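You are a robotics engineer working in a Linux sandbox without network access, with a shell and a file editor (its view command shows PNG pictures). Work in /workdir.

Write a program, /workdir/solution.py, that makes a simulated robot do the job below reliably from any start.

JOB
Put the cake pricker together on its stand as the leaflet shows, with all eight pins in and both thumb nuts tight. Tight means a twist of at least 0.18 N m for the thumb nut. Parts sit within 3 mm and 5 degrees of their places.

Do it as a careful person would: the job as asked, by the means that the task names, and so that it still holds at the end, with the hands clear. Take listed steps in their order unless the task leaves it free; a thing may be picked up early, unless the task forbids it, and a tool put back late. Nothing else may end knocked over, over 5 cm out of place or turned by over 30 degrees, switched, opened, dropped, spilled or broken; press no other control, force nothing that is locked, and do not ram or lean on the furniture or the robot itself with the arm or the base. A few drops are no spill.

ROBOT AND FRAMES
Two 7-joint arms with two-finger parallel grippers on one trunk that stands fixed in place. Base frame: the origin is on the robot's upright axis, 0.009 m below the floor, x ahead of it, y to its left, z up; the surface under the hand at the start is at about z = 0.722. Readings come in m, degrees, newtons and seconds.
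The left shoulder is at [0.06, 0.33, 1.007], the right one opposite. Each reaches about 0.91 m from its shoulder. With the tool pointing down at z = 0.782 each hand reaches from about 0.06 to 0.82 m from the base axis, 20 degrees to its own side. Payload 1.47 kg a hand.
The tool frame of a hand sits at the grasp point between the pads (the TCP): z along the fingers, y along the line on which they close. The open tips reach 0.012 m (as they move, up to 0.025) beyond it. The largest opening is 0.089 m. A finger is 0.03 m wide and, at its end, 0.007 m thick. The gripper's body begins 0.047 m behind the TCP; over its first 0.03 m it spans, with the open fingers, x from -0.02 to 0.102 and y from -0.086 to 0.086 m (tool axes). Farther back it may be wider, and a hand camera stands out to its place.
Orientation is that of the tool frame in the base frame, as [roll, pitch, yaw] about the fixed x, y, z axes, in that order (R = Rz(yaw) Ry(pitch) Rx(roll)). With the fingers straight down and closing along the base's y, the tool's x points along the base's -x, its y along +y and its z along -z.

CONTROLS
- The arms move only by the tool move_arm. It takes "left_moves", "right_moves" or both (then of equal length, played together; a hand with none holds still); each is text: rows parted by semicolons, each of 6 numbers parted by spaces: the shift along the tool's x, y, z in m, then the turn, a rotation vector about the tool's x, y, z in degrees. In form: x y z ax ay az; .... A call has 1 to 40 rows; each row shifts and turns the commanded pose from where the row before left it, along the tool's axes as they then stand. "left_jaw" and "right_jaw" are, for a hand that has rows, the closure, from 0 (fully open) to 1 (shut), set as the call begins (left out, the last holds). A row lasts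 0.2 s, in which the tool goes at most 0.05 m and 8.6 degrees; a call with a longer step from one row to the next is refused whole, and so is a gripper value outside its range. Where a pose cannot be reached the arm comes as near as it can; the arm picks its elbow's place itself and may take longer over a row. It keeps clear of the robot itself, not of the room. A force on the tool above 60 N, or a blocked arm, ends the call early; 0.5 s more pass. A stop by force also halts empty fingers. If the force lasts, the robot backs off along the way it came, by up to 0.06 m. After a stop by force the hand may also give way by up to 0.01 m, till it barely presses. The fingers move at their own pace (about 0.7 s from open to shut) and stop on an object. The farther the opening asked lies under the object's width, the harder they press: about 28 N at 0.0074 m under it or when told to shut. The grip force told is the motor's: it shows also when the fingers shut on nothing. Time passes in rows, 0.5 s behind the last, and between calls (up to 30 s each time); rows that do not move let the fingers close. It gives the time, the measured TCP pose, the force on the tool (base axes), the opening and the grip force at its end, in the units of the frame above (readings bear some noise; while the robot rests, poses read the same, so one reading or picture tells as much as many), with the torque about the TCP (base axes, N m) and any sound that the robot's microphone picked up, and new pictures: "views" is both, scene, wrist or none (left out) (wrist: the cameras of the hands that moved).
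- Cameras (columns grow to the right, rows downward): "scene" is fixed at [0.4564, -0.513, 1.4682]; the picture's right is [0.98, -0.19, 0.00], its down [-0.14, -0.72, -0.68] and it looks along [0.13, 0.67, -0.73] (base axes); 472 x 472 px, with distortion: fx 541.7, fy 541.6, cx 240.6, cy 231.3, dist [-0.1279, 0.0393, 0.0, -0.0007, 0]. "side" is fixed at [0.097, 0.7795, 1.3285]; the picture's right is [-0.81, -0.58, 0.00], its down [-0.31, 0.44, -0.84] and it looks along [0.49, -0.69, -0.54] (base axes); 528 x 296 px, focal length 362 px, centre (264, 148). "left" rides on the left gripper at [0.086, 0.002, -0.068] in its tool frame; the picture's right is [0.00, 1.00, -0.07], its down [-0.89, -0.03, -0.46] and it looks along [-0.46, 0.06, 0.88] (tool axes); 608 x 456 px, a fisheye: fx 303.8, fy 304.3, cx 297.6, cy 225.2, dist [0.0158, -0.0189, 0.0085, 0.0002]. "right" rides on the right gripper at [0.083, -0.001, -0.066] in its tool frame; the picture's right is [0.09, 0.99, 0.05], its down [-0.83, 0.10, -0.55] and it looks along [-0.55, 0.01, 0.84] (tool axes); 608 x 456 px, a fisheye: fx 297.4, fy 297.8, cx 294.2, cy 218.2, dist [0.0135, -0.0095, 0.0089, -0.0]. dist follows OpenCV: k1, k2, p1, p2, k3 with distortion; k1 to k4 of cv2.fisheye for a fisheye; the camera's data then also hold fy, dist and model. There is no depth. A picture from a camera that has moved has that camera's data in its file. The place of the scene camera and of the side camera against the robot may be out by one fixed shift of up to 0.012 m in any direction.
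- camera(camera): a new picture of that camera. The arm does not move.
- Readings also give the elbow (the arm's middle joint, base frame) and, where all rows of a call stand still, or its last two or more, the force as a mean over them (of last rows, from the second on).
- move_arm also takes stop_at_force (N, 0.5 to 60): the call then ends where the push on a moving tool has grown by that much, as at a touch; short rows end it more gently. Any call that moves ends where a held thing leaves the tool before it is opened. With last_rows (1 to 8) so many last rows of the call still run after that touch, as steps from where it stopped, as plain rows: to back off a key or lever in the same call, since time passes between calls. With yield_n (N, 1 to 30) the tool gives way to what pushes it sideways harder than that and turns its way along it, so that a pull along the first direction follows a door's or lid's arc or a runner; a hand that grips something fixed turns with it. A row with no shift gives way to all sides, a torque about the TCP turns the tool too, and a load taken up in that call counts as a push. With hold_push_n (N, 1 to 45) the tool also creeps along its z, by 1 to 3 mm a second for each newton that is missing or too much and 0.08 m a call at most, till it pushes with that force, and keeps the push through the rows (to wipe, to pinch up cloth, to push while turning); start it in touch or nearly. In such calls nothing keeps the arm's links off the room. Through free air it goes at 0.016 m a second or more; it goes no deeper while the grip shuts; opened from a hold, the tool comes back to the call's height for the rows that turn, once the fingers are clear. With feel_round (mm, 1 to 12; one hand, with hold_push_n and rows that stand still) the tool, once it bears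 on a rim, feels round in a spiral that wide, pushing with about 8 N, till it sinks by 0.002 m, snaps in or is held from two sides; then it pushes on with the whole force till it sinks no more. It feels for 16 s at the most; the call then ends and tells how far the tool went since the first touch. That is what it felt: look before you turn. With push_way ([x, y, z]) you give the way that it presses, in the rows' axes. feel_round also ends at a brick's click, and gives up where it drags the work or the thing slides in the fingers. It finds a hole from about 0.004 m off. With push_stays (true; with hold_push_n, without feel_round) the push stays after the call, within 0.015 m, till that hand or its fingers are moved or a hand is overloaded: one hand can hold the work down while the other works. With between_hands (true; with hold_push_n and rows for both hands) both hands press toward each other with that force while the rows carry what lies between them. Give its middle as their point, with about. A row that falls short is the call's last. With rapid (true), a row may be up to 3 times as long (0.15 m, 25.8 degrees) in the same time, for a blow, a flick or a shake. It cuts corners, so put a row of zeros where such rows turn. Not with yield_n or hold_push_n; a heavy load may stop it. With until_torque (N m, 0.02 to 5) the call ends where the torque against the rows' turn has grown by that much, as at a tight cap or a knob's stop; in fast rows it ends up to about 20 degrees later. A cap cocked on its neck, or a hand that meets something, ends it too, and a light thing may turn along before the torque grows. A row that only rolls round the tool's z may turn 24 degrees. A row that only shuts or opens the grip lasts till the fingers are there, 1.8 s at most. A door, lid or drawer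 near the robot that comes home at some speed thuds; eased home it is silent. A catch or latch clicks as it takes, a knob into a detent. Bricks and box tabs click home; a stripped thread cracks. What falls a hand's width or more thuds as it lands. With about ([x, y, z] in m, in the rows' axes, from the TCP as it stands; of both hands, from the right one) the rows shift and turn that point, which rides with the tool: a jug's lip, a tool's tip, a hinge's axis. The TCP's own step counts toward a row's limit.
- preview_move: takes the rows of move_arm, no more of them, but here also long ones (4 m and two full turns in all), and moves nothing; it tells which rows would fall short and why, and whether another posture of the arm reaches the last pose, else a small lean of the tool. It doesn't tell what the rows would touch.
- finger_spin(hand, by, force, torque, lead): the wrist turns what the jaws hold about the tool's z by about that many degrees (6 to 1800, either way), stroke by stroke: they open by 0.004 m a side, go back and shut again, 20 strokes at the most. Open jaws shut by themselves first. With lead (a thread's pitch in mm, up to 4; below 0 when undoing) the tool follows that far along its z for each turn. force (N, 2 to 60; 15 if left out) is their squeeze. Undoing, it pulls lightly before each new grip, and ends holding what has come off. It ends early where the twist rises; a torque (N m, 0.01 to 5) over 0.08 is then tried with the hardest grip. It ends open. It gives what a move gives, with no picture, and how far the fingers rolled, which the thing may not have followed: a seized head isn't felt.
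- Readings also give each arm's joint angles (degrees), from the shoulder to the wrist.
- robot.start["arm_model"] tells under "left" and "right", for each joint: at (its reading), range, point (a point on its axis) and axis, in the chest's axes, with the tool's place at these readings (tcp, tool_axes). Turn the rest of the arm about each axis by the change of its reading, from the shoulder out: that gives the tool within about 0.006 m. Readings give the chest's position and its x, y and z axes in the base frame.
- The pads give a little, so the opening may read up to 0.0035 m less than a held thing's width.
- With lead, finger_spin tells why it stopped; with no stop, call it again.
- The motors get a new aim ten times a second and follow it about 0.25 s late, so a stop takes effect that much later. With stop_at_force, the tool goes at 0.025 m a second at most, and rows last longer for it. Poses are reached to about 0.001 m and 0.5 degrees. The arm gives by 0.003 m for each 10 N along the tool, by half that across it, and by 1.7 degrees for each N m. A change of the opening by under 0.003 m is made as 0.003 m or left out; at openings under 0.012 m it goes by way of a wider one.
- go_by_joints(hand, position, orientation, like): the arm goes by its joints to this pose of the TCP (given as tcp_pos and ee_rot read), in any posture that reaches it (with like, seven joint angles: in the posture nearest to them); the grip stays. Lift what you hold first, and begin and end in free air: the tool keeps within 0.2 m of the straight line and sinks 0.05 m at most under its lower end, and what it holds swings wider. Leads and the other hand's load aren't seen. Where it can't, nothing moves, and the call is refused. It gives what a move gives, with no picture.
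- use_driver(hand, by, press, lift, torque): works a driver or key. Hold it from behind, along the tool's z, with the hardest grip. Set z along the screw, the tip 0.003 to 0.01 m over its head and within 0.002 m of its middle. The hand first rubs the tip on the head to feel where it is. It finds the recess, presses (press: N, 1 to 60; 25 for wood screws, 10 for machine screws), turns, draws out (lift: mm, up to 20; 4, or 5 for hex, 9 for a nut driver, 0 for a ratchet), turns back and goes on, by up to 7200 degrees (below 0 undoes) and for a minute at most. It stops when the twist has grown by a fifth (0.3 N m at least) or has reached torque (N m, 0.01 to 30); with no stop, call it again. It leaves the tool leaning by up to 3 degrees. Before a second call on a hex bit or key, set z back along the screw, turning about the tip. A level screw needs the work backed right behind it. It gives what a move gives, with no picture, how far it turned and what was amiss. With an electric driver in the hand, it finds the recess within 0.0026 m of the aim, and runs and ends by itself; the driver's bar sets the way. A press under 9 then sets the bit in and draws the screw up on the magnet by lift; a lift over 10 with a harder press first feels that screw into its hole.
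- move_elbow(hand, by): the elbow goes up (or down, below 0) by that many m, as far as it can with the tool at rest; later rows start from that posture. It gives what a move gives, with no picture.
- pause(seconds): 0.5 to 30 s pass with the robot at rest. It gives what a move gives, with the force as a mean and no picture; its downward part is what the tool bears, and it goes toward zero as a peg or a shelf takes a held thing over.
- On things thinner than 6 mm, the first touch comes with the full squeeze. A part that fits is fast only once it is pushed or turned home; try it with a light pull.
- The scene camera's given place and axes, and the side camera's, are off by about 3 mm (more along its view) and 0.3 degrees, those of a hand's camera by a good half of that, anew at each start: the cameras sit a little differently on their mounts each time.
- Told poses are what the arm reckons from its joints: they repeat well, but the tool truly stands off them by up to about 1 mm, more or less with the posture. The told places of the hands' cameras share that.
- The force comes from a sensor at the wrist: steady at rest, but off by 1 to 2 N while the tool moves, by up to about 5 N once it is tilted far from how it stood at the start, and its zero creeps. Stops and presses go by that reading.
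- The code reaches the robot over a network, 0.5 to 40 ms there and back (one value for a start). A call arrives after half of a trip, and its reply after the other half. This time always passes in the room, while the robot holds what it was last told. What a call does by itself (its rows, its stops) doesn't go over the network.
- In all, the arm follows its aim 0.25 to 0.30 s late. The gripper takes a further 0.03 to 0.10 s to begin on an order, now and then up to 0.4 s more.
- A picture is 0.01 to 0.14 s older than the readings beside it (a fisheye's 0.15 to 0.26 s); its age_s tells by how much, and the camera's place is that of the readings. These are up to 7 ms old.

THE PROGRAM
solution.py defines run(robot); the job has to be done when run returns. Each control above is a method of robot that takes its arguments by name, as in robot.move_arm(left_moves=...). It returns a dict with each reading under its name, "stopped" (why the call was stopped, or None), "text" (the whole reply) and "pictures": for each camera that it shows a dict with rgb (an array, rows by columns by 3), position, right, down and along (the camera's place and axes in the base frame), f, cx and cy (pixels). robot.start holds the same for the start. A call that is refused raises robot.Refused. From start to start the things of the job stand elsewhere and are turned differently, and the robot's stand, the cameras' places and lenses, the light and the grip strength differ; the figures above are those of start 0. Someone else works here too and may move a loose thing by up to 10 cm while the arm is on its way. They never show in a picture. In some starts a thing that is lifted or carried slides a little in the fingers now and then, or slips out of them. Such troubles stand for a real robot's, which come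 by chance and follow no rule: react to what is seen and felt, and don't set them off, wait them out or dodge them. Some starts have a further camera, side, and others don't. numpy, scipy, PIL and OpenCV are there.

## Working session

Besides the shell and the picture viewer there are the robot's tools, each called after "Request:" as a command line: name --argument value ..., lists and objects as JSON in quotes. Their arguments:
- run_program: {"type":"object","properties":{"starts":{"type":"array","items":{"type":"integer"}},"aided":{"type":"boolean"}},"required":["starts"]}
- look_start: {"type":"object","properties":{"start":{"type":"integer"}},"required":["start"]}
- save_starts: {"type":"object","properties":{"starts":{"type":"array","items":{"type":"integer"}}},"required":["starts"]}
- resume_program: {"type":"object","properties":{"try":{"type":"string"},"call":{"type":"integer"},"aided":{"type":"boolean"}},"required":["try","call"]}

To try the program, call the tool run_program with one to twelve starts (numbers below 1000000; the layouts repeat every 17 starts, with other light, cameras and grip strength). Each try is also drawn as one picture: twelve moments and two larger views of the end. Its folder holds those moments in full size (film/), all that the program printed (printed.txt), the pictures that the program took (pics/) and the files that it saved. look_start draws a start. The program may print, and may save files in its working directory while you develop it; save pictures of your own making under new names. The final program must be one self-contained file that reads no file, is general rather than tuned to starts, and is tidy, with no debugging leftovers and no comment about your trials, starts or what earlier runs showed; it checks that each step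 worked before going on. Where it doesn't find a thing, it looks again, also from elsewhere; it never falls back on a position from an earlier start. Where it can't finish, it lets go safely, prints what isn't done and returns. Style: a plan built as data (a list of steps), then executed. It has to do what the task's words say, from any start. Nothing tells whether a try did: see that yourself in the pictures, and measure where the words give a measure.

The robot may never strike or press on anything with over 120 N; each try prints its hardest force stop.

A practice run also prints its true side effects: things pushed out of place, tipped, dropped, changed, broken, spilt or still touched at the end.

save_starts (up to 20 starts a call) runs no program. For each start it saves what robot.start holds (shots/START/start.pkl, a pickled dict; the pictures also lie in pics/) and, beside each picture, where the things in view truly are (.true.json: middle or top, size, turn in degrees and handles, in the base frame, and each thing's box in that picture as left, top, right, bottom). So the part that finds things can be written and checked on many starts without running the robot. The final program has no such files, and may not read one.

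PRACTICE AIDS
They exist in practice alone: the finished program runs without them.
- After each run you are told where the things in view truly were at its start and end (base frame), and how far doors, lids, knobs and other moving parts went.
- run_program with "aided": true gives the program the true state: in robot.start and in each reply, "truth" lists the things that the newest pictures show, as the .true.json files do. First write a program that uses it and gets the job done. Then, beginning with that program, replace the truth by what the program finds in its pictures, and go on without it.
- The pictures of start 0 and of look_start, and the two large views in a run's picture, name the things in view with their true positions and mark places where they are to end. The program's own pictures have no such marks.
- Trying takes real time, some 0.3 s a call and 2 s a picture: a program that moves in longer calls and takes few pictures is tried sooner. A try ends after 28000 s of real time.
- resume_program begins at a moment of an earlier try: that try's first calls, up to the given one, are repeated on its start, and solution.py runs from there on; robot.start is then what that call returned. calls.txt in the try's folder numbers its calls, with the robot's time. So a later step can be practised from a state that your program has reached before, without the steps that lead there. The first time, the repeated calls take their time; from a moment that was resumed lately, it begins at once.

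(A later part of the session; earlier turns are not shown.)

```bash
cd /workdir; cat src/60_steps.py
```

```text
# ---------------------------------------------------------------- the steps

# How a flat part is handled: the width gripped, the room left round it, where on it and from which
# headings it may be gripped, and how far it slides down its guides.
Handling = namedtuple("Handling", "width room points headings travel")
HANDLING = {"pin plate": Handling(PLATE_WIDTH, 12 * MM, box((0, -20, 20), (0,), (-6,)), (0, 180), DOWEL_HEIGHT),
            "cover": Handling(KNOB_WIDTH, 20 * MM, box((0,), (0,), (15,)), range(0, 360, 15), STUD_HEIGHT - HEAD_HEIGHT)}

# How a round part is handled: the width gripped, the height of its origin over its underside, how far
# above that the fingers end, their opening beforehand, and the turns of the hand that are worth trying.
Kind = namedtuple("Kind", "name shape width height lift opening swings")
PIN_KIND = Kind("pin", HEAD, HEAD_WIDTH, HEAD_HEIGHT / 2, 1.2 * MM, 21 * MM, (0, -25, 25, -50, 50))
NUT_KIND = Kind("thumb nut", NUT, NUT_WIDTH, NUT_HEIGHT, 2.5 * MM, 40 * MM, range(-120, 121, 10))

# Twists in N m: at which a nut bears on the cover, from which it is tight, and which is aimed at.
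SNUG, TIGHT, FIRM = 0.1, 0.18, 0.22

Grasp = namedtuple("Grasp", "part hand heading lean")


def alike(a, b):
    return (a.hand is b.hand and norm(a.part.place - b.part.place) < 0.01
            and abs(wrap(a.heading - b.heading)) < 24 and abs(a.lean - b.lean) < 15)


def squared(held):
    """The pose in the tool frame that a round part takes when the fingers close on it."""
    axis = unit(held.axes[:, 2] * (1, 0, 1))
    return Pose(held.place * (1, 0, 1), np.array([np.cross((0, 1, 0), axis), (0, 1, 0), axis]).T, held.size)


class Job(Workplace):
    """The steps of the assembly. Each ends with a check and raises Setback if that fails."""

    # ---- the plate and the cover

    def mount(self, layer):
        hand, held = self.fetch_flat(layer)
        self.lower_flat(layer, hand, held)
        hand.release()
        home = self.home(layer)
        view = self.go_and_look(hand, tool_for(home.place, attitude(hand.outward(home.place)), IN_PLAIN_SIGHT))
        pose, share = layer.fit(home, [view], freedom(0.01, 0.005, 1.5, 5))
        if share < 0.55 or norm(pose.at(STUDS) - home.at(STUDS)).max() > 5 * MM:
            raise Setback(f"the {layer.name} does not sit in its place")
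        self.top = layer
        del self.loose[layer.name]
        self.track_stand([view])

    def seat(self, layer, hand, held):
        """The tool pose at which the held part is in its place, whichever way round is easier."""
        home = self.home(layer)
        tools = [ORIGIN.carried(held, home.turned(turn(UP, angle))) for angle in (0, 180)]
        return min(tools, key=lambda tool: hand.strain(tool.raised(0.025)))

    def fetch_flat(self, layer):
        """Pick up the plate or the cover; gives the hand and the part's pose in its tool frame."""
        part, handling = self.loose.get(layer.name), HANDLING[layer.name]
        if part is None:
            raise Setback(f"the {layer.name} is not to be seen")
        width = handling.width * self.size[0]
        opening = width + handling.room
        obstacles = [obstacle for obstacle in self.obstacles() if obstacle[0] is not part]
        options = []
        for hand, point, heading, lean in itertools.product(self.hands.values(), handling.points * self.size,
                                                            handling.headings, range(0, 50, 8)):
            grip = pinch(point, heading, lean, width)
            take, put = grip.carried(ORIGIN, part), self.seat(layer, hand, ORIGIN.carried(grip, ORIGIN))
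            cost = hand.strain(take.raised(0.04)) + hand.strain(put.raised(0.025)) + crowding(take, opening, obstacles)
            options.append((cost + 0.4 * lean + 0.4 * abs(point[0]) / MM + 4 * abs(toward(heading)[0]), hand, grip))
        _, hand, grip = cheapest(options)
        view = self.go_and_look(hand, grip.carried(ORIGIN, part).raised(0.06), opening)
        part, share = layer.fit(part, [view], ANY_WAY, 0.01)
        if share < 0.7:
            raise Setback(f"the {layer.name} is not where it was")
        if part.tilt < 2:
            part = layer.fit(Pose(part.place, turn(UP, part.heading), self.size), [view], freedom(0.01, 0.01, 0, 5))[0]
        self.reach_round(hand, grip.carried(ORIGIN, part), 0.035, 2 * MM)
        held = part.carried(hand.pose, ORIGIN)
        hand.grip(width, layer.name)
        return hand, held

    def reach_round(self, hand, tool, above, slack):
        """Lower the open fingers round a part; they may touch down within some slack of the pose."""
        hand.move(tool.raised(above))
        if hand.feel(tool, 3, 0.003):
            if hand.pose.place[2] > tool.place[2] + slack:
                raise Setback(f"the {hand.side} fingers met something on their way down")
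            hand.move(hand.aim.raised(MM))

    def past_the_load(self, hand, view, seat):
        """A tool pose from which the camera sees most of the stand past the part that is held."""
        home, options = self.home(self.top), []
        marks = np.vstack([solid * (share, 1, 1) for solid in self.top.shape.solids for share in (1, 0.8, 0.5)])
        for swing, ahead, aside in itertools.product(range(-90, 91, 30), (0.02, 0.045, 0.07, 0.1), (0, -0.07, 0.07)):
            heading = tool_heading(seat.axes) + swing
            shift = UP * 0.05 - ahead * toward(heading) + aside * toward(heading + 90)
            tool = hand.within_reach(seat.turned(turn(UP, swing), home.place).shifted(shift))
            seen = view.sees(home.carried(tool, view.tool).at(marks)).mean()
            slant = norm((tool.at(CAMERA_AT) - home.place) * FLAT)
            options.append((0.01 * hand.strain(tool.raised(-0.05)) + 2 * slant + 5 * max(0, shift[0]) - seen, tool))
        return cheapest(options)[1]

    def check_load(self, layer, view, held):
        """Measure how a part sits in the hand, and leave what it hides out of the view."""
        part, share = layer.fit(held.carried(ORIGIN, view.tool), [view], freedom(0.005, 0.003, 2, 3), 8 * MM)
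        if share < 0.55:
            raise Setback(f"the {layer.name} has shifted in the fingers")
        view.hide(part.at(layer.shape.solids[0] * (1.02, 1.07, 1)))
        return part.carried(view.tool, ORIGIN)

    def lower_flat(self, layer, hand, held):
        """Lower the held plate or cover over its guides until it rests at its full depth."""
        hand.move(hand.aim.raised(0.03), step=0.01)
        view = hand.look(*self.way_up(hand.aim))
        held = self.check_load(layer, view, held)
        above = HANDLING[layer.name].travel * self.tall + 5 * MM
        for offset in (np.zeros(3), *search_pattern(1.2, 1.3, 1.3)):
            view = self.go_and_look(hand, self.past_the_load(hand, view, self.seat(layer, hand, held)))
            held = self.check_load(layer, view, held)
            if not self.track_stand([view]):
                raise Setback(f"the {self.top.name} is not where it was")
            seat = self.seat(layer, hand, held).shifted(offset)
            hand.move(seat.raised(0.045), seat.raised(above), step=0.02)
            if not hand.feel(seat.raised(-6 * MM), 6, 1.5 * MM):
                raise Setback(f"the {layer.name} met nothing where it should rest")
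            if hand.pose.place[2] < seat.place[2] + 3 * MM:
                return
            hand.move(hand.aim.raised(0.02), step=0.005)
        raise Setback(f"the {layer.name} does not go down")

    # ---- round parts

    def height_of(self, kind, part):
        """How far a round part's origin is above what it stands or lies on."""
        return kind.width / 2 * self.size[0] if part.tilt > 45 else kind.height * self.tall

    def hold_upright(self, goal, hand, held):
        """The cost and the easiest tool pose for holding a round part upright at a goal over the stand."""
        lean, options = upright_lean(held), []
        for swing in (0,) if lean > -1 else (-135, -90, 90, 135):
            tool = tool_for(goal, attitude(hand.outward(goal) + swing, lean), held.place)
            cost = hand.strain(tool.raised(0.05)) + 0.2 * abs(swing) + 0.3 * abs(lean) + 3 * max(0, lean - 70)
            if not -1 < lean < 45:
                cost += self.hazard(tool, PIN_KIND.opening, self.obstacles())
            options.append((cost, tool))
        return cheapest(options)

    def hold_flat(self, hand, held):
        """The cost and the tool pose for laying a pin on the open table in front of the stand."""
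        spot, lean = self.open_spot + UP * HEAD_WIDTH / 2, upright_lean(held)
        heading = hand.outward(spot) - hand.sign * (125 if lean > 0 else -55)
        tool = tool_for(spot, attitude(heading, lean - np.sign(lean) * (90 + LYING_SLOPE)), held.place)
        return hand.strain(tool.raised(0.06)) + self.hazard(tool, PIN_KIND.opening, self.obstacles()), tool

    def choose_grasp(self, kind, parts, put, obstacles):
        """The cost and the easiest way to take one of some round parts and to put it somewhere.

        A part that lies on its side is gripped across its axis; ways that have failed are shunned.
        """
        options = [(np.inf, None)]
        for part, hand in itertools.product(parts, self.hands.values()):
            lying, around = part.tilt > 20, obstacles(part)
            foot = part.place - UP * (self.height_of(kind, part) - kind.lift)
            for lean in range(-32, 49, 8) if lying else range(0, 53, 4):
                for swing in (0, -25, 25, 180, 155, -155) if lying else kind.swings:
                    heading = swing + (bearing(part.axes[:, 2]) if lying else hand.outward(foot))
                    grasp, take = Grasp(part, hand, heading, lean), pinch(foot, heading, lean, kind.width)
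                    cost = put(hand, squared(part.carried(take, ORIGIN)))[0] + hand.strain(take.raised(0.06))
                    cost += 0.3 * abs(lean) + lying * abs(wrap(swing, 180))
                    cost += 30 * sum(alike(grasp, other) for other in self.tried)
                    if cost < 1000:
                        options.append((cost + self.hazard(take, kind.opening, around), grasp))
        return cheapest(options)

    def pick_up(self, kind, grasp):
        """Grip a loose round part after feeling for the surface under it; gives its pose in the tool frame."""
        if grasp is None:
            raise Setback(f"no {kind.name} is to be seen within reach")
        self.tried.append(grasp)
        part, hand, heading, lean = grasp
        height, grip_at = self.height_of(kind, part), partial(pinch, heading=heading, lean=lean, width=kind.width)
        views = [self.go_and_look(hand, grip_at(part.place + UP * (rise - height)), kind.opening) for rise in (0.115, 0.035)]
        found = fit_outline(kind.shape, part, views, freedom(0.005, 0.002))[0]
        found, share = fit_outline(kind.shape, found, views[1:], freedom(0.002), 2 * MM)
        if share < 0.42:
            raise Setback(f"the {kind.name} is not where it was")
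        tool = grip_at(found.place - UP * height)
        hand.move(tool.raised(0.019))
        hand.feel(tool.raised(-6 * MM), 3)
        error = hand.pose.at(gripper_hull(kind.opening))[:, 2].min() - (found.place[2] - height)
        if error > max(height - 6 * MM, 4 * MM):
            raise Setback(f"the {hand.side} fingers met something on their way down")
        if abs(error) < 4 * MM:
            found = fit_outline(kind.shape, found.raised(error), views[1:], freedom(0.005), 3 * MM)[0]
        hand.move(grip_at(found.place - UP * (height - kind.lift - error * (error >= 4 * MM))))
        held = squared(found.carried(hand.aim, ORIGIN))
        hand.grip(kind.width * self.size[0], kind.name)
        return held

    # ---- the pins

    def round_the_pin(self, pin):
        room = box((-5, 5), (-5, 5), (-20, 5))
        return [(other, room) for other in self.pins if other is not pin] + self.obstacles() * (pin not in self.pins)

    def draw_pin(self, grasp):
        """Grip a pin that stands at the block by its head; gives its pose in the tool frame."""
        if grasp is None:
            raise Setback("no pin is to be seen within reach")
        self.tried.append(grasp)
        pin, hand, heading, lean = grasp
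        tool = pinch(pin.place + UP * 0.035 - 0.015 * toward(heading), heading, lean, HEAD_WIDTH)
        found, share = fit_outline(HEAD, pin, [self.go_and_look(hand, tool, PIN_KIND.opening)], freedom(0.005), 4 * MM)
        self.pins.remove(pin)
        if share < 0.65:
            raise Setback("the pin is not where it was")
        depth = self.height_of(PIN_KIND, found) - PIN_KIND.lift
        self.reach_round(hand, pinch(found.place - UP * depth, heading, lean, HEAD_WIDTH), 0.016, 3.5 * MM)
        held = squared(found.carried(hand.aim, ORIGIN))
        hand.grip(HEAD_WIDTH * self.size[0], "pin")
        return held

    def free_pin(self, hand, held):
        """Lift a gripped pin clear; one that lies with its shaft under the plate is first drawn out sideways."""
        pin, length = held.carried(ORIGIN, hand.aim), SHAFT_LENGTH * self.tall + 0.012
        shaft = pin.at(box((0,), (0,), range(-55, 0, 10)))
        if pin.tilt > 45 and clearance(shaft + UP * 0.01, [(self.stand, ASSEMBLY[1])]) < 4 * MM:
            hand.move(hand.aim.raised(6 * MM))
            hand.feel(hand.aim.shifted(pin.axes[:, 2] * FLAT * length), 3, 0.004)
        hand.move(hand.aim.raised(length), step=0.012)

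    def inspect_stray(self, head):
        """The pose of a stray pin, from close looks round it; None if there is no pin."""
        hand = self.nearest_hand(head)
        place = head * FLAT + UP * (self.travel_height - 0.03) - 0.02 * toward(hand.outward(head))
        poses = [Pose(place, attitude(hand.outward(head) + swing)) for swing in (-75, 0, 75)]
        views = [self.go_and_look(hand, poses[0], FULL_OPENING)] + [hand.look(pose) for pose in poses[1:]]
        heads = [point for point in crossings(views, "red", 4.3 * MM, 8.5 * MM) if norm(point - head) < 0.02]
        for view in views * bool(head[2] < self.stand.place[2]):
            view.hide(self.home(PLATE_LAYER).at(PLATE.solids[0] * (1.02, 1.07, 1)))
        return find_pin(views, min(heads, key=lambda point: norm(point - head)), self.table, self.size) if heads else None

    def lay_out(self, pin):
        """Lay a pin that lies awkwardly on the open table, pointing a handy way."""
        _, grasp = self.choose_grasp(PIN_KIND, [pin], self.hold_flat, self.round_the_pin)
        held = self.pick_up(PIN_KIND, grasp)
        hand = grasp.hand
        _, tool = self.hold_flat(hand, held)
        self.free_pin(hand, held)
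        hand.move(*self.route(hand, tool.raised(0.02)))
        hand.feel(tool.raised(-5 * MM), 2.5)
        self.strays.append(hand.pose.at(held.place))
        hand.release()

    def choose_stray(self, put):
        """A grasp for a stray pin, if there is one; unless it stands or lies handily, it is laid out first."""
        laid_out = False
        while self.strays:
            pin = self.inspect_stray(self.strays.pop())
            if pin is None:
                continue
            cost, grasp = self.choose_grasp(PIN_KIND, [pin], put, self.round_the_pin)
            if pin.tilt < 20 or laid_out or cost < 55 and norm(pin.place - self.open_spot) < 0.02:
                return grasp
            self.lay_out(pin)
            laid_out = True
        return None

    def insert_pin(self, hole):
        """Fetch a pin, a stray one first, find the hole with its point and let it slide home."""
        if hole in self.filled:
            return
        length, studs = SHAFT_LENGTH * self.tall, STUD_HEIGHT * self.tall
        over_studs = PIN_HOLES[hole] + UP * (HEAD_HEIGHT / 2 + STUD_HEIGHT)
        put = partial(self.hold_upright, self.home(PLATE_LAYER).at(over_studs))
        grasp = self.choose_stray(put) if self.attempt < 4 or not self.pins else None
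        if grasp:
            held = self.pick_up(PIN_KIND, grasp)
        else:
            _, grasp = self.choose_grasp(PIN_KIND, self.pins, put, self.round_the_pin)
            held = self.draw_pin(grasp)
        hand, lean = grasp.hand, min(abs(upright_lean(held)), 32)
        self.free_pin(hand, held)
        self.watch(hand, lean)
        seat = self.hold_upright(self.home(PLATE_LAYER).at(over_studs), hand, held)[1].raised(-studs)
        above = seat.raised(length + studs + 0.012)
        hand.move(*self.route(hand, above) if grasp.part.tilt > 20 else [above], seat.raised(length + 0.011), step=0.02)
        for offset in search_pattern(1.5, 7, 3.5):
            tool = seat.shifted(turn(UP, tool_heading(seat.axes)) @ offset)
            if offset.any():
                hand.move(hand.aim.raised(3 * MM), tool.raised(hand.aim.place[2] + 2 * MM - tool.place[2]), step=0.003)
            if not hand.feel(tool.raised(length - 6 * MM), 2.5, MM):
                break
        else:
            raise Setback("the pin does not find its hole")
        clear_of_studs = hole in range(2, 6) and grasp.part.tilt < 20
        hand.feel(tool.raised(0.013 if clear_of_studs else studs + 2 * MM), 3, 0.004)
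        hand.release()
        self.filled |= filled_holes(self.watch(hand, lean, NUT_KIND.opening), self.home(PLATE_LAYER))
        if hole not in self.filled:
            raise Setback("the pin does not sit in its hole")

    # ---- the thumb nuts

    def stud(self, number):
        """The point at which a stud comes through the cover."""
        return self.home(COVER_LAYER).at(STUDS[number])

    def round_the_nut(self, nut):
        """The obstacles near a nut; behind the stand the leaflet may lean close beyond it."""
        found = self.obstacles() + [(other, NUT.solids[0]) for other in self.nuts if other is not nut]
        if nut.place[0] > self.stand.place[0] + 0.05 and abs(nut.place[1] - self.stand.place[1]) < 0.3:
            wall = Pose(nut.place + (0.055, 0, 0), turn((0, 1, 0), 25))
            found.append((wall, box((0, 200), (-200, 200), (-50, 300))))
        return found

    def start_nut(self, number):
        """Set a nut on a stud with a small turn, and make sure with a light pull that its thread has caught."""
        _, grasp = self.choose_grasp(NUT_KIND, self.nuts, partial(self.hold_upright, self.stud(number)), self.round_the_nut)
        held = self.pick_up(NUT_KIND, grasp)
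        self.nuts.remove(grasp.part)
        hand = grasp.hand
        view = self.watch(hand, grasp.lean)
        nut, share = fit_outline(NUT, held.carried(ORIGIN, view.tool), [view], freedom(0.003), 3 * MM)
        if share < 0.5:
            raise Setback("the thumb nut has shifted in the fingers")
        stud, tip = self.stud(number), (STUD_HEIGHT + PLATE_LEVEL - COVER_LEVEL) * self.tall
        seat = view.tool.turned(turn(UP, hand.outward(stud) + 10 - tool_heading(view.tool.axes)), nut.place)
        seat = seat.shifted(stud + UP * NUT_HEIGHT * self.tall - nut.place)
        hand.move(seat.raised(0.06), seat.raised(tip + 9 * MM), step=0.02)
        for offset in search_pattern(1.3, 4, 2.7):
            shift = turn(UP, hand.outward(stud)) @ offset
            hand.move(seat.shifted(shift).raised(hand.aim.place[2] - seat.place[2]))
            unloaded = hand.weigh()
            if not hand.feel(seat.shifted(shift), 4, MM):
                raise Setback("the thumb nut met nothing where the stud should be")
            pressed = hand.aim.raised(-0.7 * MM)
            hand.move(*(pressed.turned(turn(UP, -angle), stud + shift) for angle in range(0, 21, 4)))
            hand.move(hand.aim.raised(6 * MM), step=0.002)
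            if hand.weigh() > unloaded + 0.8:
                break
        else:
            raise Setback("the thumb nut does not catch the thread")
        hand.feel(hand.aim.raised(-9 * MM), 3, MM)
        hand.release()

    def look_at_stud(self, hand, number):
        """Bring open fingers over a stud; gives the gap under the nut on it, or None if there is none."""
        stud, height = self.stud(number), NUT_HEIGHT * self.tall
        tool = pinch(stud, hand.outward(stud), 0, NUT_WIDTH)
        view = hand.look(*self.route(hand, tool.raised(0.07)), tool.raised(0.04), opening=NUT_KIND.opening)
        guess = Pose(stud + UP * (height + 3 * MM), None, self.size)
        nut, share = fit_outline(NUT, guess, [view], freedom(0.3 * MM, 0.01))
        return nut.place[2] - stud[2] - height if share > 0.45 else None

    def reach_nut(self, number):
        """Bring open fingers straight down round the nut on a stud; gives the hand."""
        hand = self.nearest_hand(self.stud(number))
        self.watch(hand, opening=NUT_KIND.opening)
        gap = self.look_at_stud(hand, number)
        if gap is None:
            raise Setback("the thumb nut is not on its stud")
        self.reach_round(hand, hand.aim.raised(max(gap, 0) + 3.5 * MM - 0.04), NUT_HEIGHT, 2 * MM)
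        return hand

    def screw_on(self, number):
        """Start a nut on a stud, unless one is there already, and spin it down until it bears on the cover."""
        hand = self.nearest_hand(self.stud(number))
        if self.attempt:
            self.watch(hand)
        if not self.attempt or self.look_at_stud(hand, number) is None:
            self.start_nut(number)
        hand = self.reach_nut(number)
        bears = any(hand.spin(1080, SNUG) for _ in range(5))
        hand.release()
        if not bears:
            raise Setback("the thumb nut does not come to bear on the cover")
        self.screwed_on.add(number)

    def tighten(self, number):
        """Twist a nut home bit by bit until the wrist feels it tight, pressing the stand down meanwhile."""
        if self.attempt:
            self.screw_on(number)
        hand = self.reach_nut(number)
        idle, twists = hand.twist, [0.0] * 4
        press = partial(hand.play, hold_push_n=12, push_stays=True)
        hand.set_opening(0)
        press([hand.aim] * 4)
        for _ in range(7):
            press([hand.aim.turned(turn(UP, -angle)) for angle in (5, 10)])
            twists = twists[1:] + [hand.twist - idle]
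            if np.mean(twists) >= FIRM:
                break
        hand.play([hand.aim.raised(6 * MM)] * 4, NUT_KIND.opening)
        hand.aim = hand.pose
        hand.release()
        if np.mean(twists) < TIGHT:
            raise Setback(f"the thumb nut still turns under {TIGHT} N m")
        print(f"Thumb nut {number + 1} took a mean twist of {np.mean(twists):.2f} N m over its last 40 degrees.")

    # ---- after a setback

    def let_go(self):
        """Set down what a hand holds where it was taken, feeling for the hole if it came out of one."""
        for hand in self.hands.values():
            if hand.holds and norm(hand.aim.place - hand.taken_at.place) > 5 * MM:
                hand.move(*self.route(hand, hand.taken_at.raised(0.07)))
                for offset in search_pattern(1.5, 2.7, 2.7):
                    tool = hand.taken_at.shifted(offset)
                    hand.move(tool.raised(hand.aim.place[2] + 2 * MM - tool.place[2]))
                    hand.feel(tool, 3)
                    if hand.aim.place[2] < tool.place[2] + 0.02:
                        break
            if hand.holds:
                hand.release()
            hand.taken_at = None
```

```bash
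cd /workdir; cat src/30_find.py; cat dev/build.sh dev/shim.py dev/shim2.py
```

```text
# ---------------------------------------------------------------- finding the parts

def crossings(views, colour, least, most):
    """Points at which like patches of two or more views meet; least and most bound their radius."""
    marks = [(i, view.place, view.rays(px), spread) for i, view in enumerate(views)
             for px, spread in zip(*view.blobs(colour))]
    if len(marks) < 2:
        return []
    source, origin, ray, spread = (np.array(column) for column in zip(*marks))
    options = []
    for a, b in itertools.combinations(range(len(marks)), 2):
        cosine, base = ray[a] @ ray[b], origin[b] - origin[a]
        if source[a] == source[b] or cosine > 0.985:
            continue
        point = origin[a] + ray[a] * (base @ ray[a] - cosine * (base @ ray[b])) / (1 - cosine ** 2)
        depth = ((point - origin) * ray).sum(1)
        miss = norm(origin + ray * depth[:, None] - point)
        agree = (miss < 1.5 * MM + 0.007 * depth) & (spread * depth > least) & (spread * depth < most)
        if agree[a] and agree[b]:
            options.append((miss[agree].mean() / (3 * MM) - agree.sum(), np.flatnonzero(agree)))
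    points, used = [], set()
    for _, group in sorted(options, key=lambda option: option[0]):
        if used.isdisjoint(group):
            used.update(group)
            across = np.eye(3) - ray[group, :, None] * ray[group, None, :]
            points.append(np.linalg.solve(across.sum(0), np.einsum("nij,nj->i", across, origin[group])))
    return points


def match_pattern(points, pattern, stretch, limit):
    """The level pose of a flat pattern that covers most of the points, and how many it covers."""
    best, best_score = None, 0
    if len(points) < 4:
        return best, 0
    seen, model = points[:, 0] + 1j * points[:, 1], pattern[:, 0] + 1j * pattern[:, 1]
    for a, b in itertools.combinations(range(len(model)), 2):
        if abs(model[b] - model[a]) < np.abs(model).mean():
            continue
        factor = (seen[None] - seen[:, None]) / (model[b] - model[a])
        first, second = np.nonzero(np.abs(np.abs(factor) - 1) < stretch)
        if not len(first):
            continue
        factor = factor[first, second]
        middle = seen[first] - factor * model[a]
        miss = np.abs((middle[:, None] + factor[:, None] * model)[..., None] - seen).min(2) / limit
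        score = np.where(miss < 1, 1 - miss / len(model), 0).sum(1)
        k = score.argmax()
        if score[k] > best_score:
            place = (middle[k].real, middle[k].imag, points[:, 2].mean())
            best, best_score = Pose(place, turn(UP, np.degrees(np.angle(factor[k]))), [abs(factor[k])] * 3), score[k]
    return best, int(np.ceil(best_score))


def find_stand(views, height, size, free):
    """The empty stand, with its origin midway between the tops of its two cheeks."""
    best, best_share = None, 0.55
    for view in views:
        px, spread = view.blobs("teal", 60)
        places = view.on_plane(px, UP * (height - 0.43 * STAND_TOP * size[2]))
        radii = spread * norm(places - view.place)
        for a, b in itertools.combinations(places[(radii > 10 * MM) & (radii < 37 * MM)], 2):
            middle = (a + b) / 2 * FLAT + UP * height
            known = best is not None and best_share > 0.75 and norm(best.place - middle) < 0.02
            if 0.135 < norm(a - b) < 0.2 and not known:
                guess = Pose(middle, turn(UP, bearing(a - b) % 180), size)
                pose, share = fit_outline(STAND, guess, views, free, 0.015)
                if share > best_share:
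                    best, best_share = pose, share
    return best


def find_cover(views, height, size, free):
    """The cover, with its origin in the middle of its upper face."""
    best, best_share = None, 0.55
    for view in views:
        mask = cv2.morphologyEx(((view.teal > 0) & (view.free > 0)).astype(np.uint8), cv2.MORPH_OPEN, disc(3))
        contours = cv2.findContours(mask, cv2.RETR_EXTERNAL, cv2.CHAIN_APPROX_NONE)[0]
        patches = [view.on_plane(c[:, 0], UP * height)[:, :2] / MM for c in contours if cv2.contourArea(c) > 200]
        for a, b in itertools.combinations_with_replacement(patches, 2):
            middle, sides, angle = cv2.minAreaRect(np.vstack([a, b]).astype(np.float32))
            if 120 < max(sides) / size[0] < 185 and 42 < min(sides) / size[0] < 75:
                guess = Pose((*np.multiply(middle, MM), height), turn(UP, angle + 90 * (sides[0] < sides[1])), size)
                pose, share = fit_outline(COVER, guess, views, free, 0.01)
                if share > best_share:
                    best, best_share = pose, share
    return best


def plate_marks(view, place):
    """Pixels of what may be open holes of the white plate near a place, and of pin heads."""
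    holes, ground = view.spots(4.4 * MM / view.pixel_size(place))
    pale = ground[:, 2] > 0.78 * ground.max(1, initial=0)
    pale &= ground[:, 0] > 0.78 * ground.max(1, initial=0)
    return holes[pale], view.blobs("red")[0]


def plate_rim(view, pose):
    """The edges at which the plate's bright upper face ends against what lies below."""
    points, px, normals = silhouette(view, PLATE, pose)
    edges = view.sharpen_edges(px, normals)[0]
    edges, contrast = view.sharpen_edges(edges, normals, 2.5)
    brighter = sample(view.grey, edges - 2 * normals) > sample(view.grey, edges + 2 * normals)
    clear = brighter & (contrast > 25) & (points[:, 2] == 0)
    return Sighting(view, points[clear], edges[clear], normals[clear])


def match_holes(view, marks, pose, limit):
    """Pair the plate's holes with the marks: for open and for filled ones, the numbers and a sighting."""
    for points, px in zip((PIN_HOLES, PIN_HOLES + UP * HEAD_HEIGHT / 2), marks):
        index, match = pair_up(view.project(pose.at(points)), px, limit / view.pixel_size(pose.place))
        yield set(index.tolist()), point_sighting(view, points[index], px[match])


def filled_holes(view, pose):
    return list(match_holes(view, plate_marks(view, pose.place), pose, 3 * MM))[1][0]


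def fit_plate(guess, views, free, doubt=6 * MM):
    """Fit the plate by its holes, the heads of pins in them and its rim.

    Gives the pose, with its origin in the middle of the upper face, and the share of the holes that agree.
    """
    marks = [plate_marks(view, guess.place) for view in views]
    pose, x = guess, None
    for limit in (doubt, doubt, 2.5 * MM, 2.5 * MM):
        sightings, matched = [], set()
        for view, seen in zip(views, marks):
            for numbers, sighting in match_holes(view, seen, pose, limit):
                sightings.append(sighting)
                matched |= numbers
            if limit < doubt and norm(view.place - pose.place) < 0.3:
                sightings.append(plate_rim(view, pose))
        if len(matched) < 4:
            return guess, 0.0
        pose, x = adjust(guess, sightings, free, 3.0 if x is None else 0.7, x)
    return pose, len(matched) / len(PIN_HOLES)


def find_plate(views, height, size, free):
    best, best_score = None, 0.9
    for view in views:
        holes, heads = plate_marks(view, view.place * FLAT + UP * (1.2 * height - 0.2 * view.place[2]))
        points = np.vstack([view.on_plane(holes, UP * height), view.on_plane(heads, UP * (height + HEAD_HEIGHT / 2))])
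        points = points[np.argsort(norm(points - view.place))[:70]] * FLAT + UP * height
        found, count = match_pattern(points, np.vstack([PIN_HOLES, DOWEL_HOLES]) * size, 0.17, 3 * MM)
        if count >= 7:
            place = view.place + (found.place - view.place) / (found.size[0] if free[2] > 2 * MM else 1)
            pose, share = fit_plate(Pose(place, found.axes, size), views, free)
            if share + 0.01 * count > best_score:
                best, best_score = pose, share + 0.01 * count
    return best


def find_shaft(views, head, headings, slopes):
    """The direction in which a thin line runs from a pin's head, and how plainly it shows."""
    ways = np.array([toward(a) * np.cos(np.radians(b)) + UP * np.sin(np.radians(b)) for a in headings for b in slopes])
    points = head + ways[:, None] * np.geomspace(8, 47, 20)[:, None] * MM
    total, count = np.zeros(len(ways)), 6
    for view in views:
        px, size = view.project(points), view.pixel_size(head)
        across = unit((px[:, -1] - px[:, 0])[:, ::-1] * (1, -1))
        steps = np.array([-2.4, -1.1, 0, 1.1, 2.4]) * MM / size + (-1, 0, 0, 0, 1)
        level = np.log(sample(view.grey, px[:, :, None] + across[:, None, None] * steps[:, None]) + 20)
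        left, right = level[..., 1:4] - level[..., :1], level[..., 1:4] - level[..., 4:]
        ridge = np.sqrt(np.clip(left * right, 0, 4 * np.minimum(left ** 2, right ** 2))).mean(2)
        shown = view.is_free(px) & (norm(px - view.project(head)) * size > 0.7 * HEAD_WIDTH)
        total, count = total + (ridge / (ridge + 0.06) * shown).sum(1), count + shown.sum(1)
    return ways[(total / count).argmax()], (total / count).max()


def find_pin(views, head, floor, size):
    """The pose of a pin whose head is at a point, with z from its point to its head; upright if no shaft shows."""
    headings = np.arange(0, 360, 1.5)
    steepest = np.degrees(np.arcsin(np.clip((head[2] - floor) / SHAFT_LENGTH, 0.1, 1)))
    way, score = find_shaft(views, head, headings, np.arange(LYING_SLOPE, -steepest, -2))
    if steepest > 80 and (score < 0.36 or angle_between(way, -UP) < 15):
        return Pose(head, None, size)
    lying_way, lying_score = find_shaft(views, head, headings, [LYING_SLOPE])
    way = way if score > 1.3 * lying_score else lying_way
    return Pose(head, attitude(bearing(way), -angle_between(way, UP)), size)


def find_point(view, pin):
    """A pin in the fingers, tilted about its head to where its shaft is seen to end, and how plainly that shows."""
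    head, size = view.project(pin.place), view.pixel_size(pin.place)
    ways = unit(box(range(-400, 401, 6), range(-300, 301, 6), (-1000,))) @ pin.axes.T
    ends = view.project(pin.place + ways * (HEAD_HEIGHT / 2 + SHAFT_LENGTH) * pin.size[2])
    ground = np.percentile(sample(view.grey, ends), 70)
    fingers = cv2.morphologyEx(((view.grey < 0.42 * ground) | (view.red > 0)).astype(np.uint8), cv2.MORPH_OPEN, disc(5))
    clear = cv2.dilate(fingers, np.ones((7, 7), np.uint8)) == 0
    grey = np.where(clear, view.grey, ground).astype(np.uint8)
    thin = cv2.GaussianBlur(np.abs(view.grey - cv2.medianBlur(grey, 21)) * clear / ground, (9, 1), 1.6)
    thin /= thin + 0.05
    before, beyond = (sample(thin, ends + unit(ends - head) * side * np.arange(0.5, 7)[:, None, None]).mean(0)
                      for side in (-1, 1))
    root = head + unit(ends - head) * HEAD_WIDTH / size
    shaft = np.sort(sample(thin, np.linspace(ends, root, 12)), axis=0)[:4].mean(0)
    score = (before - beyond + shaft) * (norm(ends - head) * size > 1.1 * HEAD_WIDTH)
    return pin.turned(turn_onto(-pin.axes[:, 2], ways[score.argmax()])), score.max()


def find_nuts(views, heights, size):
    """The thumb nuts on surfaces near these heights, best first, with origins in their upper faces."""
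    found, tried = [], []
    for view, level, height in itertools.product(views, (0.0, 0.15, -0.1), heights):
        px, spread = view.blobs("dark", 60, level)
        places = view.on_plane(px, UP * (height + 10 * MM))
        ranges = norm(places - view.place)
        for place in places[(np.abs(spread * ranges / size[0] - 14 * MM) < 5 * MM) & (ranges < 0.6)]:
            if any(norm((place - other) * FLAT) < apart for other, apart in tried):
                continue
            guess = Pose(place + UP * 5 * MM, None, size)
            pose, _ = fit_outline(NUT, guess, views, freedom(0.01, 0.006), 6 * MM)
            shares = sorted(fit_outline(NUT, pose, [v], freedom(0.5 * MM), 2 * MM)[1] for v in views)
            tried.append((place, 2 * MM))
            new = all(norm(pose.place - nut.place) > 15 * MM for _, nut in found)
            if new and shares[-1] > 0.75 and shares[-2:][0] > 0.5 and abs(pose.place[2] - guess.place[2]) < 12 * MM:
                found.append((sum(shares), pose))
                tried.append((pose.place, 15 * MM))
    return [nut for _, nut in sorted(found, key=lambda item: -item[0])]


#!/bin/bash
# build.sh [RESUME tuple] [UPTO]
cd /workdir; (cat src/*.py dev/shim.py; echo; echo "RESUME = ${1:-None}; UPTO = ${2:-99}"; cat dev/shim2.py $3) > solution.py; python3 -m pyflakes solution.py 2>/dev/null; python3 -c "import ast;ast.parse(open('solution.py').read())"


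import pickle as _pickle
_run = run


class _Log:
    def __init__(self, robot):
        self._r, self.start, self.Refused, self._n = robot, robot.start, robot.Refused, 0
        self._f = open('log.pkl', 'wb')
        self._t = open('trace.txt', 'w')
        self._keep('start', {}, robot.start)

    def _keep(self, name, args, reply):
        slim = dict(reply)
        slim['pictures'] = {}
        for c, p in (reply.get('pictures') or {}).items():
            slim['pictures'][c] = dict(p, rgb=cv2.imencode('.png', np.ascontiguousarray(p['rgb']))[1])
        _pickle.dump((name, args, slim), self._f)
        self._f.flush()
        h = args.get('hand') or ('left' if 'left_moves' in args else 'right')
        brief = {k: (v.count(';') + 1 if k.endswith('_moves') else round(v, 3) if isinstance(v, float) else v) for k, v in args.items()}
        extra = [l for l in reply.get('text', '').split('\n') if not l.startswith(('left_', 'right_', 't:', 'chest')) and 'joints allow' not in l]
        print(self._n, name, brief, reply.get('t'), *[reply.get(h + k) for k in ('_tcp_pos', '_ee_rot', '_contact_force', '_wrist_torque', '_width', '_gripper_force')],
              [round(a) for a in reply.get(h + '_joint angles', [])], reply.get('stopped') or '', extra or '', file=self._t, flush=True)

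    def __getattr__(self, name):
        def call(**args):
            self._n += 1
            try:
                reply = getattr(self._r, name)(**args)
            except self._r.Refused as e:
                self._keep(name, args, {'text': 'REFUSED ' + str(e), 'refused': True})
                raise
            self._keep(name, args, reply)
            return reply
        return call


def run(robot):
    global _LOG
    _LOG = _Log(robot)
    _run(_LOG)


# ---- dev only: per-step snapshots, resume, fit notes
_carry = carry_out
_notes = open('notes.txt', 'w')
def _note(*a): print(_LOG._n, *a, file=_notes, flush=True)
def _p(p): return '%s y%.2f t%.1f' % (np.round(p.place * 1000, 1), p.heading, p.tilt) if p is not None else None
_state = {'k': 0}
def carry_out(robot, job, step):
    k = _state['k']; _state['k'] += 1
    if RESUME:
        if k < RESUME[1]: return True
        if k == RESUME[1]:
            d, hands = _pickle.load(open(f'/workdir/runs/{RESUME[0]}/state{k}.pkl', 'rb'))
            def back(x):
                if isinstance(x, tuple) and x and isinstance(x[0], str) and x[0] == 'POSE': return Pose(*x[1:])
                if isinstance(x, tuple) and x and isinstance(x[0], str) and x[0] == 'LAYER': return [l for l in (STAND_LAYER, PLATE_LAYER, COVER_LAYER) if l.name == x[1]][0]
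                if isinstance(x, dict): return {a: back(b) for a, b in x.items()}
                if isinstance(x, (list, tuple)): return type(x)(back(b) for b in x)
                return x
            job.__dict__.update(back(d))
            for s, (m, g) in hands.items(): job.hands[s].mount, job.hands[s].gains = m, g
    def plain(x):
        if isinstance(x, Pose): return ('POSE', x.place, x.axes, x.size)
        if isinstance(x, Layer): return ('LAYER', x.name)
        if isinstance(x, dict): return {a: plain(b) for a, b in x.items()}
        if isinstance(x, list): return [plain(b) for b in x]
        if isinstance(x, tuple): return tuple(plain(b) for b in x)
        return x
    _pickle.dump((plain({a: b for a, b in job.__dict__.items() if a not in ('hands', 'tried')}), {s: (h.mount, h.gains) for s, h in job.hands.items()}), open(f'state{k}.pkl', 'wb'))
    _note('STEP', k, step.title)
    if k >= UPTO: return True
    return _carry(robot, job, step)
_succeeds = succeeds
def succeeds(robot, title, action, *a):
    ok = _succeeds(robot, title, action, *a)
    if not ok: print('   (call %d)' % _LOG._n); _note('FAILED', title)
    return ok
import sys as _sys
def _spy(f, name):
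    def g(*a, **k):
        r = f(*a, **k); who = _sys._getframe(1).f_code.co_name
        if not who.startswith(('find_', '<')):
            guess = [x for x in a if isinstance(x, Pose)][0]
            _note('  ', who, name, _p(r[0]), 'd', np.round((r[0].place - guess.place) * 1000, 1), 'q%.2f' % r[1])
        return r
    return g
STAND_LAYER = STAND_LAYER._replace(fit=_spy(STAND_LAYER.fit, 'stand'))
PLATE_LAYER = PLATE_LAYER._replace(fit=_spy(PLATE_LAYER.fit, 'plate'))
COVER_LAYER = COVER_LAYER._replace(fit=_spy(COVER_LAYER.fit, 'cover'))
fit_outline = _spy(fit_outline, '')
_stock, _choose = Job.take_stock, Job.choose_grasp
def _take_stock(j, *a):
    r = _stock(j, *a); _note('stock', r, np.round(j.size, 3), 'table %.4f' % j.table, _p(j.stand), [_p(p) for p in j.loose.values()], len(j.pins), np.round(np.multiply(j.strays, 1000)).tolist(), [_p(p) for p in j.nuts]); return r
def _choose_grasp(j, *a):
    c, r = _choose(j, *a)
    _note('   grasp', 'c%.0f' % c, *((_p(r.part), r.hand.side, 'h%.0f l%.0f' % (r.heading, r.lean)) if r else ())); return c, r
Job.take_stock, Job.choose_grasp = _take_stock, _choose_grasp
_shaft = find_shaft
def find_shaft(*a):
    r = _shaft(*a); _note('   shaft', np.round(a[1] * 1000, 1), 'h%.1f s%.1f q%.3f' % (bearing(r[0]), 90 - angle_between(r[0], UP), r[1])); return r
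```

```bash
cd /workdir; sed -n 1,175p src/20_view.py; cat dev/lib.py dev/ed.py
```

```text
# ---------------------------------------------------------------- pictures

def tip_reach(width):
    """How far the finger tips stand beyond the TCP at this opening."""
    return np.interp(width / MM, (0, 11, 27, 40, 55, 70, 80, 89),
                     (25.0, 25.4, 25.3, 24.3, 22.3, 18.9, 15.8, 12.5)) * MM


def sample(image, px):
    """Values of an image at fractional pixels (an array whose last axis is column, row)."""
    if image.ndim == 3:
        return np.stack([sample(image[..., i], px) for i in range(image.shape[2])], -1)
    return ndimage.map_coordinates(image, [px[..., 1], px[..., 0]], order=1, mode="nearest")


def disc(diameter):
    side = int(diameter) | 1
    return cv2.getStructuringElement(cv2.MORPH_ELLIPSE, (side, side))


class View:
    """One fisheye picture of a hand camera, with the hand's pose and opening at that moment."""

    def __init__(self, picture, tool, width):
        self.rgb = np.asarray(picture["rgb"], np.float32)
        self.picture, self.tool, self.width = picture, tool, width
        self.place = np.array(picture["position"], float)
        left, _, right = np.linalg.svd(np.array([picture[k] for k in ("right", "down", "along")], float).T)
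        self.axes = left @ right
        self.focal = np.array([picture["f"], picture.get("fy", picture["f"])], float)
        self.centre = np.array([picture["cx"], picture["cy"]], float)
        self.lens = np.append(np.array(picture["dist"], float)[3::-1], 1.0)

    def corrected(self, mount, gains):
        """The same view with the camera's mount error and colour cast taken out."""
        view = View(self.picture, self.tool, self.width)
        view.place = view.place + self.tool.axes @ mount
        view.rgb = np.minimum(view.rgb * gains, 255 * gains.min())
        return view

    def project(self, points):
        q = (np.asarray(points, float) - self.place) @ self.axes
        across = norm(q[..., :2]) + 1e-12
        angle = np.arctan2(across, q[..., 2])
        spread = angle * np.polyval(self.lens, np.minimum(angle, 1.4) ** 2) / across
        return q[..., :2] * spread[..., None] * self.focal + self.centre

    def rays(self, px):
        m = (np.asarray(px, float) - self.centre) / self.focal
        angle = bent = norm(m) + 1e-12
        for _ in range(6):
            angle = bent / np.polyval(self.lens, angle ** 2)
        local = np.concatenate([m * (np.sin(angle) / bent)[..., None], np.cos(angle)[..., None]], -1)
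        return local @ self.axes.T

    def on_plane(self, px, point, normal=UP):
        rays = self.rays(px)
        return self.place + rays * (((point - self.place) @ normal) / (rays @ normal))[..., None]

    def pixel_size(self, point):
        return norm(point - self.place) / self.focal[0]

    def outline(self, corners):
        """Indices of the corners of a convex solid that make up its silhouette."""
        q = (corners - self.place) @ self.axes
        flat = (q[:, :2] / np.maximum(q[:, 2:], 0.1 * norm(q)[:, None]) * 1000).astype(np.float32)
        return cv2.convexHull(flat, returnPoints=False).ravel()

    def paint(self, mask, corners, value):
        ring = corners[self.outline(corners)]
        dense = np.linspace(ring, np.roll(ring, -1, 0), 6, endpoint=False, axis=1).reshape(-1, 3)
        cv2.fillPoly(mask, [np.round(self.project(dense)).astype(np.int32)], value)

    @cached_property
    def free(self):
        """Mask of the pixels that show the room, not the gripper or the lens's dark rim."""
        mask = np.zeros(self.rgb.shape[:2], np.uint8)
        cv2.circle(mask, tuple(int(c) for c in self.centre), int(self.focal[0] * 0.99), 1, -1)
        mask[[0, 1, -2, -1]] = 0
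        mask[:, [0, 1, -2, -1]] = 0
        gap, tip = self.width / 2 / MM - 0.8, tip_reach(self.width) / MM
        for side in (-1, 1):
            for outer, back, front in ((8.5, 14, 0.5), (15, 45, 11), (65, 60, 33)):
                part = box((-15, 16), (side * gap, side * (gap + outer)), (tip - back, tip - front))
                self.paint(mask, self.tool.at(part), 0)
        self.paint(mask, self.tool.at(box((-20, 24), (-70, 70), (-70, -42))), 0)
        return mask

    def hide(self, corners):
        """Leave out what lies behind a solid, such as a part in the hand."""
        self.paint(self.free, corners, 0)

    def is_free(self, px, screens=()):
        mask = self.free.copy() if screens else self.free
        for corners in screens:
            self.paint(mask, corners, 0)
        return sample(mask, np.round(np.atleast_2d(px))) > 0

    def sees(self, points):
        return self.is_free(self.project(points))

    @cached_property
    def smooth(self):
        return cv2.GaussianBlur(self.rgb, (0, 0), 0.7)

    @cached_property
    def grey(self):
        return self.smooth.mean(2)

    # The colour maps are positive where a pixel has that colour.
    @cached_property
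    def red(self):
        r, g, b = cv2.split(self.smooth)
        return np.minimum(r - 2 * g + b, 1.5 * (r - b)) / (np.minimum(r + g + b, 220) + 30) - 0.19

    @cached_property
    def teal(self):
        r, g, b = cv2.split(self.smooth)
        return np.minimum(g - r, 1.5 * (b - r)) / (np.minimum(g + r, 140) + 20) - 0.17

    @cached_property
    def dark(self):
        value = 1.5 * self.smooth.max(2) - 0.5 * self.smooth.min(2)
        level = np.median(self.grey[self.free > 0])
        around = cv2.morphologyEx(self.smooth.max(2), cv2.MORPH_CLOSE, np.ones((111, 111), np.uint8))
        return 0.4 * np.log((0.21 * (level + around) + 20) / (value + 20))

    def blobs(self, colour, least=12, level=0.0):
        """Centre pixels of the patches of one colour, and the angles that their radii subtend."""
        mask = ((getattr(self, colour) > level) & (self.free > 0)).astype(np.uint8)
        mask = cv2.morphologyEx(mask, cv2.MORPH_OPEN, disc(3))
        _, _, stats, centres = cv2.connectedComponentsWithStats(mask)
        keep = stats[1:, cv2.CC_STAT_AREA] >= least
        px, area = centres[1:][keep], stats[1:, cv2.CC_STAT_AREA][keep]
        area = area * np.sinc(norm((px - self.centre) / self.focal) / np.pi)
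        return px, np.sqrt(area / np.pi) / self.focal[0]

    def spots(self, diameter):
        """Centre pixels of small round dark spots of about this diameter, and the colour round them."""
        ground = cv2.morphologyEx(self.grey, cv2.MORPH_CLOSE, disc(2 * diameter + 4))
        depth = (ground - self.grey) / (ground + 10) * self.free
        peak = cv2.dilate(depth, disc(diameter + 4))
        weight = np.clip((depth / (peak + 1e-6) - 0.3) / 0.3, 0, 1) * (peak > 0.2) * (depth > 0.08)
        labels, count = ndimage.label(weight > 0)
        index = np.arange(1, count + 1)
        area = ndimage.sum(weight, labels, index) / (np.pi / 4 * (diameter ** 2 + 4))
        index = index[(area > 0.2) & (area < 4)]
        if not len(index):
            return np.zeros((0, 2)), np.zeros((0, 3))
        px = np.array(ndimage.center_of_mass(weight, labels, index))[:, ::-1]
        ring = px[:, None] + np.array([toward(a)[:2] for a in range(0, 360, 30)]) * (diameter + 1.5)
        darkest = np.percentile(sample(self.grey, ring), 20, axis=1)
        keep = sample(self.grey, px) < 0.85 * darkest
        return px[keep], np.median(sample(self.smooth, ring), axis=1)[keep]

    def sharpen_edges(self, px, normals, span=3.0):
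        """Move edge pixels along their normals to where the colour is halfway between both sides."""
        steps = np.arange(-span, span + 0.01, 0.25)
        profile = sample(self.rgb, px[:, None] + normals[:, None] * steps[:, None])
        inner, outer = profile[:, :3].mean(1), profile[:, -3:].mean(1)
        contrast = norm(inner - outer)
        share = np.einsum("nsc,nc->ns", profile - outer[:, None], inner - outer) / (contrast[:, None] ** 2 + 1)
        shift = np.clip(2 * share - 0.5, 0, 1).sum(1) * 0.25 - span - 0.125
        return px + normals * np.where(contrast > 12, shift, 0)[:, None], contrast

    def find_edges(self, colour, px, normals, reach):
        """The pixel along each outward normal, within reach, at which the colour ends most clearly."""
        steps = np.arange(-reach - 2, reach + 2.01, 0.5)
        level = sample(getattr(self, colour), px[:, None] + normals[:, None] * steps[:, None])
        ends = (level[:, :-8] > -0.08) * np.where(level[:, 8:] < 0.04, 1.0, 0.5 * (colour == "dark"))
        fall = (level[:, 2:-6] - level[:, 6:-2]) * ends * (1 - 0.4 * np.abs(steps[4:-4]) / reach)
        edges = px + normals * steps[4:-4][fall.argmax(1)][:, None]
        found = (fall.max(1) > 0.04) & self.is_free(edges + 2 * normals)
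        return self.sharpen_edges(edges, normals)[0], found

import sys,glob,pickle,json,time
sys.path.insert(0,'/workdir/dev')
from cam import readlog
exec(compile(''.join(open(f).read() for f in sorted(glob.glob('/workdir/src/*.py'))),'/workdir/solution.py','exec'))
np.set_printoptions(precision=2,suppress=True,linewidth=170)
def rawview(r,h): return View(r['pictures'][h],Pose(r[h+'_tcp_pos'],Rotation.from_euler('xyz',r[h+'_ee_rot'],degrees=True).as_matrix()),r[h+'_width'])
class Run:
    def __init__(s,name):
        s.L=readlog(name); s.cal={}
        for h in('left','right'):
            vs=[rawview(r,h) for _,_,r in s.L if h in r['pictures'] and r.get(h+'_width',0)>0.088][:4]
            if vs: s.cal[h]=(mount_error(vs),colour_gains(vs))
    def view(s,i,h=None):
        r=s.L[i][2]; h=h or [c for c in r['pictures'] if c in s.cal][0]
        v=rawview(r,h); v.place=v.place+v.tool.axes@s.cal[h][0]; v.rgb=v.rgb*s.cal[h][1]; return v
def truth(s,name):
    th={}
    for k in (s%17,s%17+17,s%17+34):
        for f in glob.glob(f'/workdir/shots/{k}/pics/*.true.json'):
            for t in json.load(open(f))['things']:
                if t['name']==name and all(norm(np.subtract(c,t['centre']))>0.004 for c in th): th[tuple(t['centre'])]=t
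    return list(th.values())
def scales(s):
    t=truth(s,'pricker stand')[0]; p=truth(s,'pricker pin')[0]
    return np.array([t['size'][0]/0.188]*2+[(t['size'][2]+p['size'][2])/0.129]),t['foot_top_z'][0]
def draw(v,items=(),K=2):
    im=cv2.resize(np.clip(v.rgb[...,::-1],0,255).astype(np.uint8),None,fx=K,fy=K,interpolation=cv2.INTER_CUBIC)
    for px,c in items:
        for p in np.atleast_2d(px): cv2.circle(im,tuple(int(a) for a in (p+.5)*K),1,c,-1)
    return im
class Done(BaseException): pass
class Replay:
    class Refused(Exception): pass
    def __init__(s,name,upto=10**9): s.L=readlog(name); s.start=s.L[0][2]; s.n=0; s.upto=min(upto,len(s.L)-1)
    def __getattr__(s,name):
        def call(**a):
            if s.n>=s.upto: raise Done()
            s.n+=1; n,args,r=s.L[s.n]
            if n!=name or set(a)!=set(args): print('diverged at',s.n,name,list(a),n,list(args)); raise Done()
            if r.get('refused'): raise s.Refused(r['text'])
            return r
        return call
def sub(p, a, b):
    import glob
    p=glob.glob('/workdir/src/'+p+'*')[0] if '/' not in p else p
    s=open(p).read(); assert s.count(a)==1, (p, a, s.count(a)); open(p,'w').write(s.replace(a,b))
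def between(p, a, b, new):
    import glob
    p=glob.glob('/workdir/src/'+p+'*')[0] if '/' not in p else p
    s=open(p).read(); i=s.index(a); j=s.index(b,i) if b else len(s); open(p,'w').write(s[:i]+new+s[j:])
```

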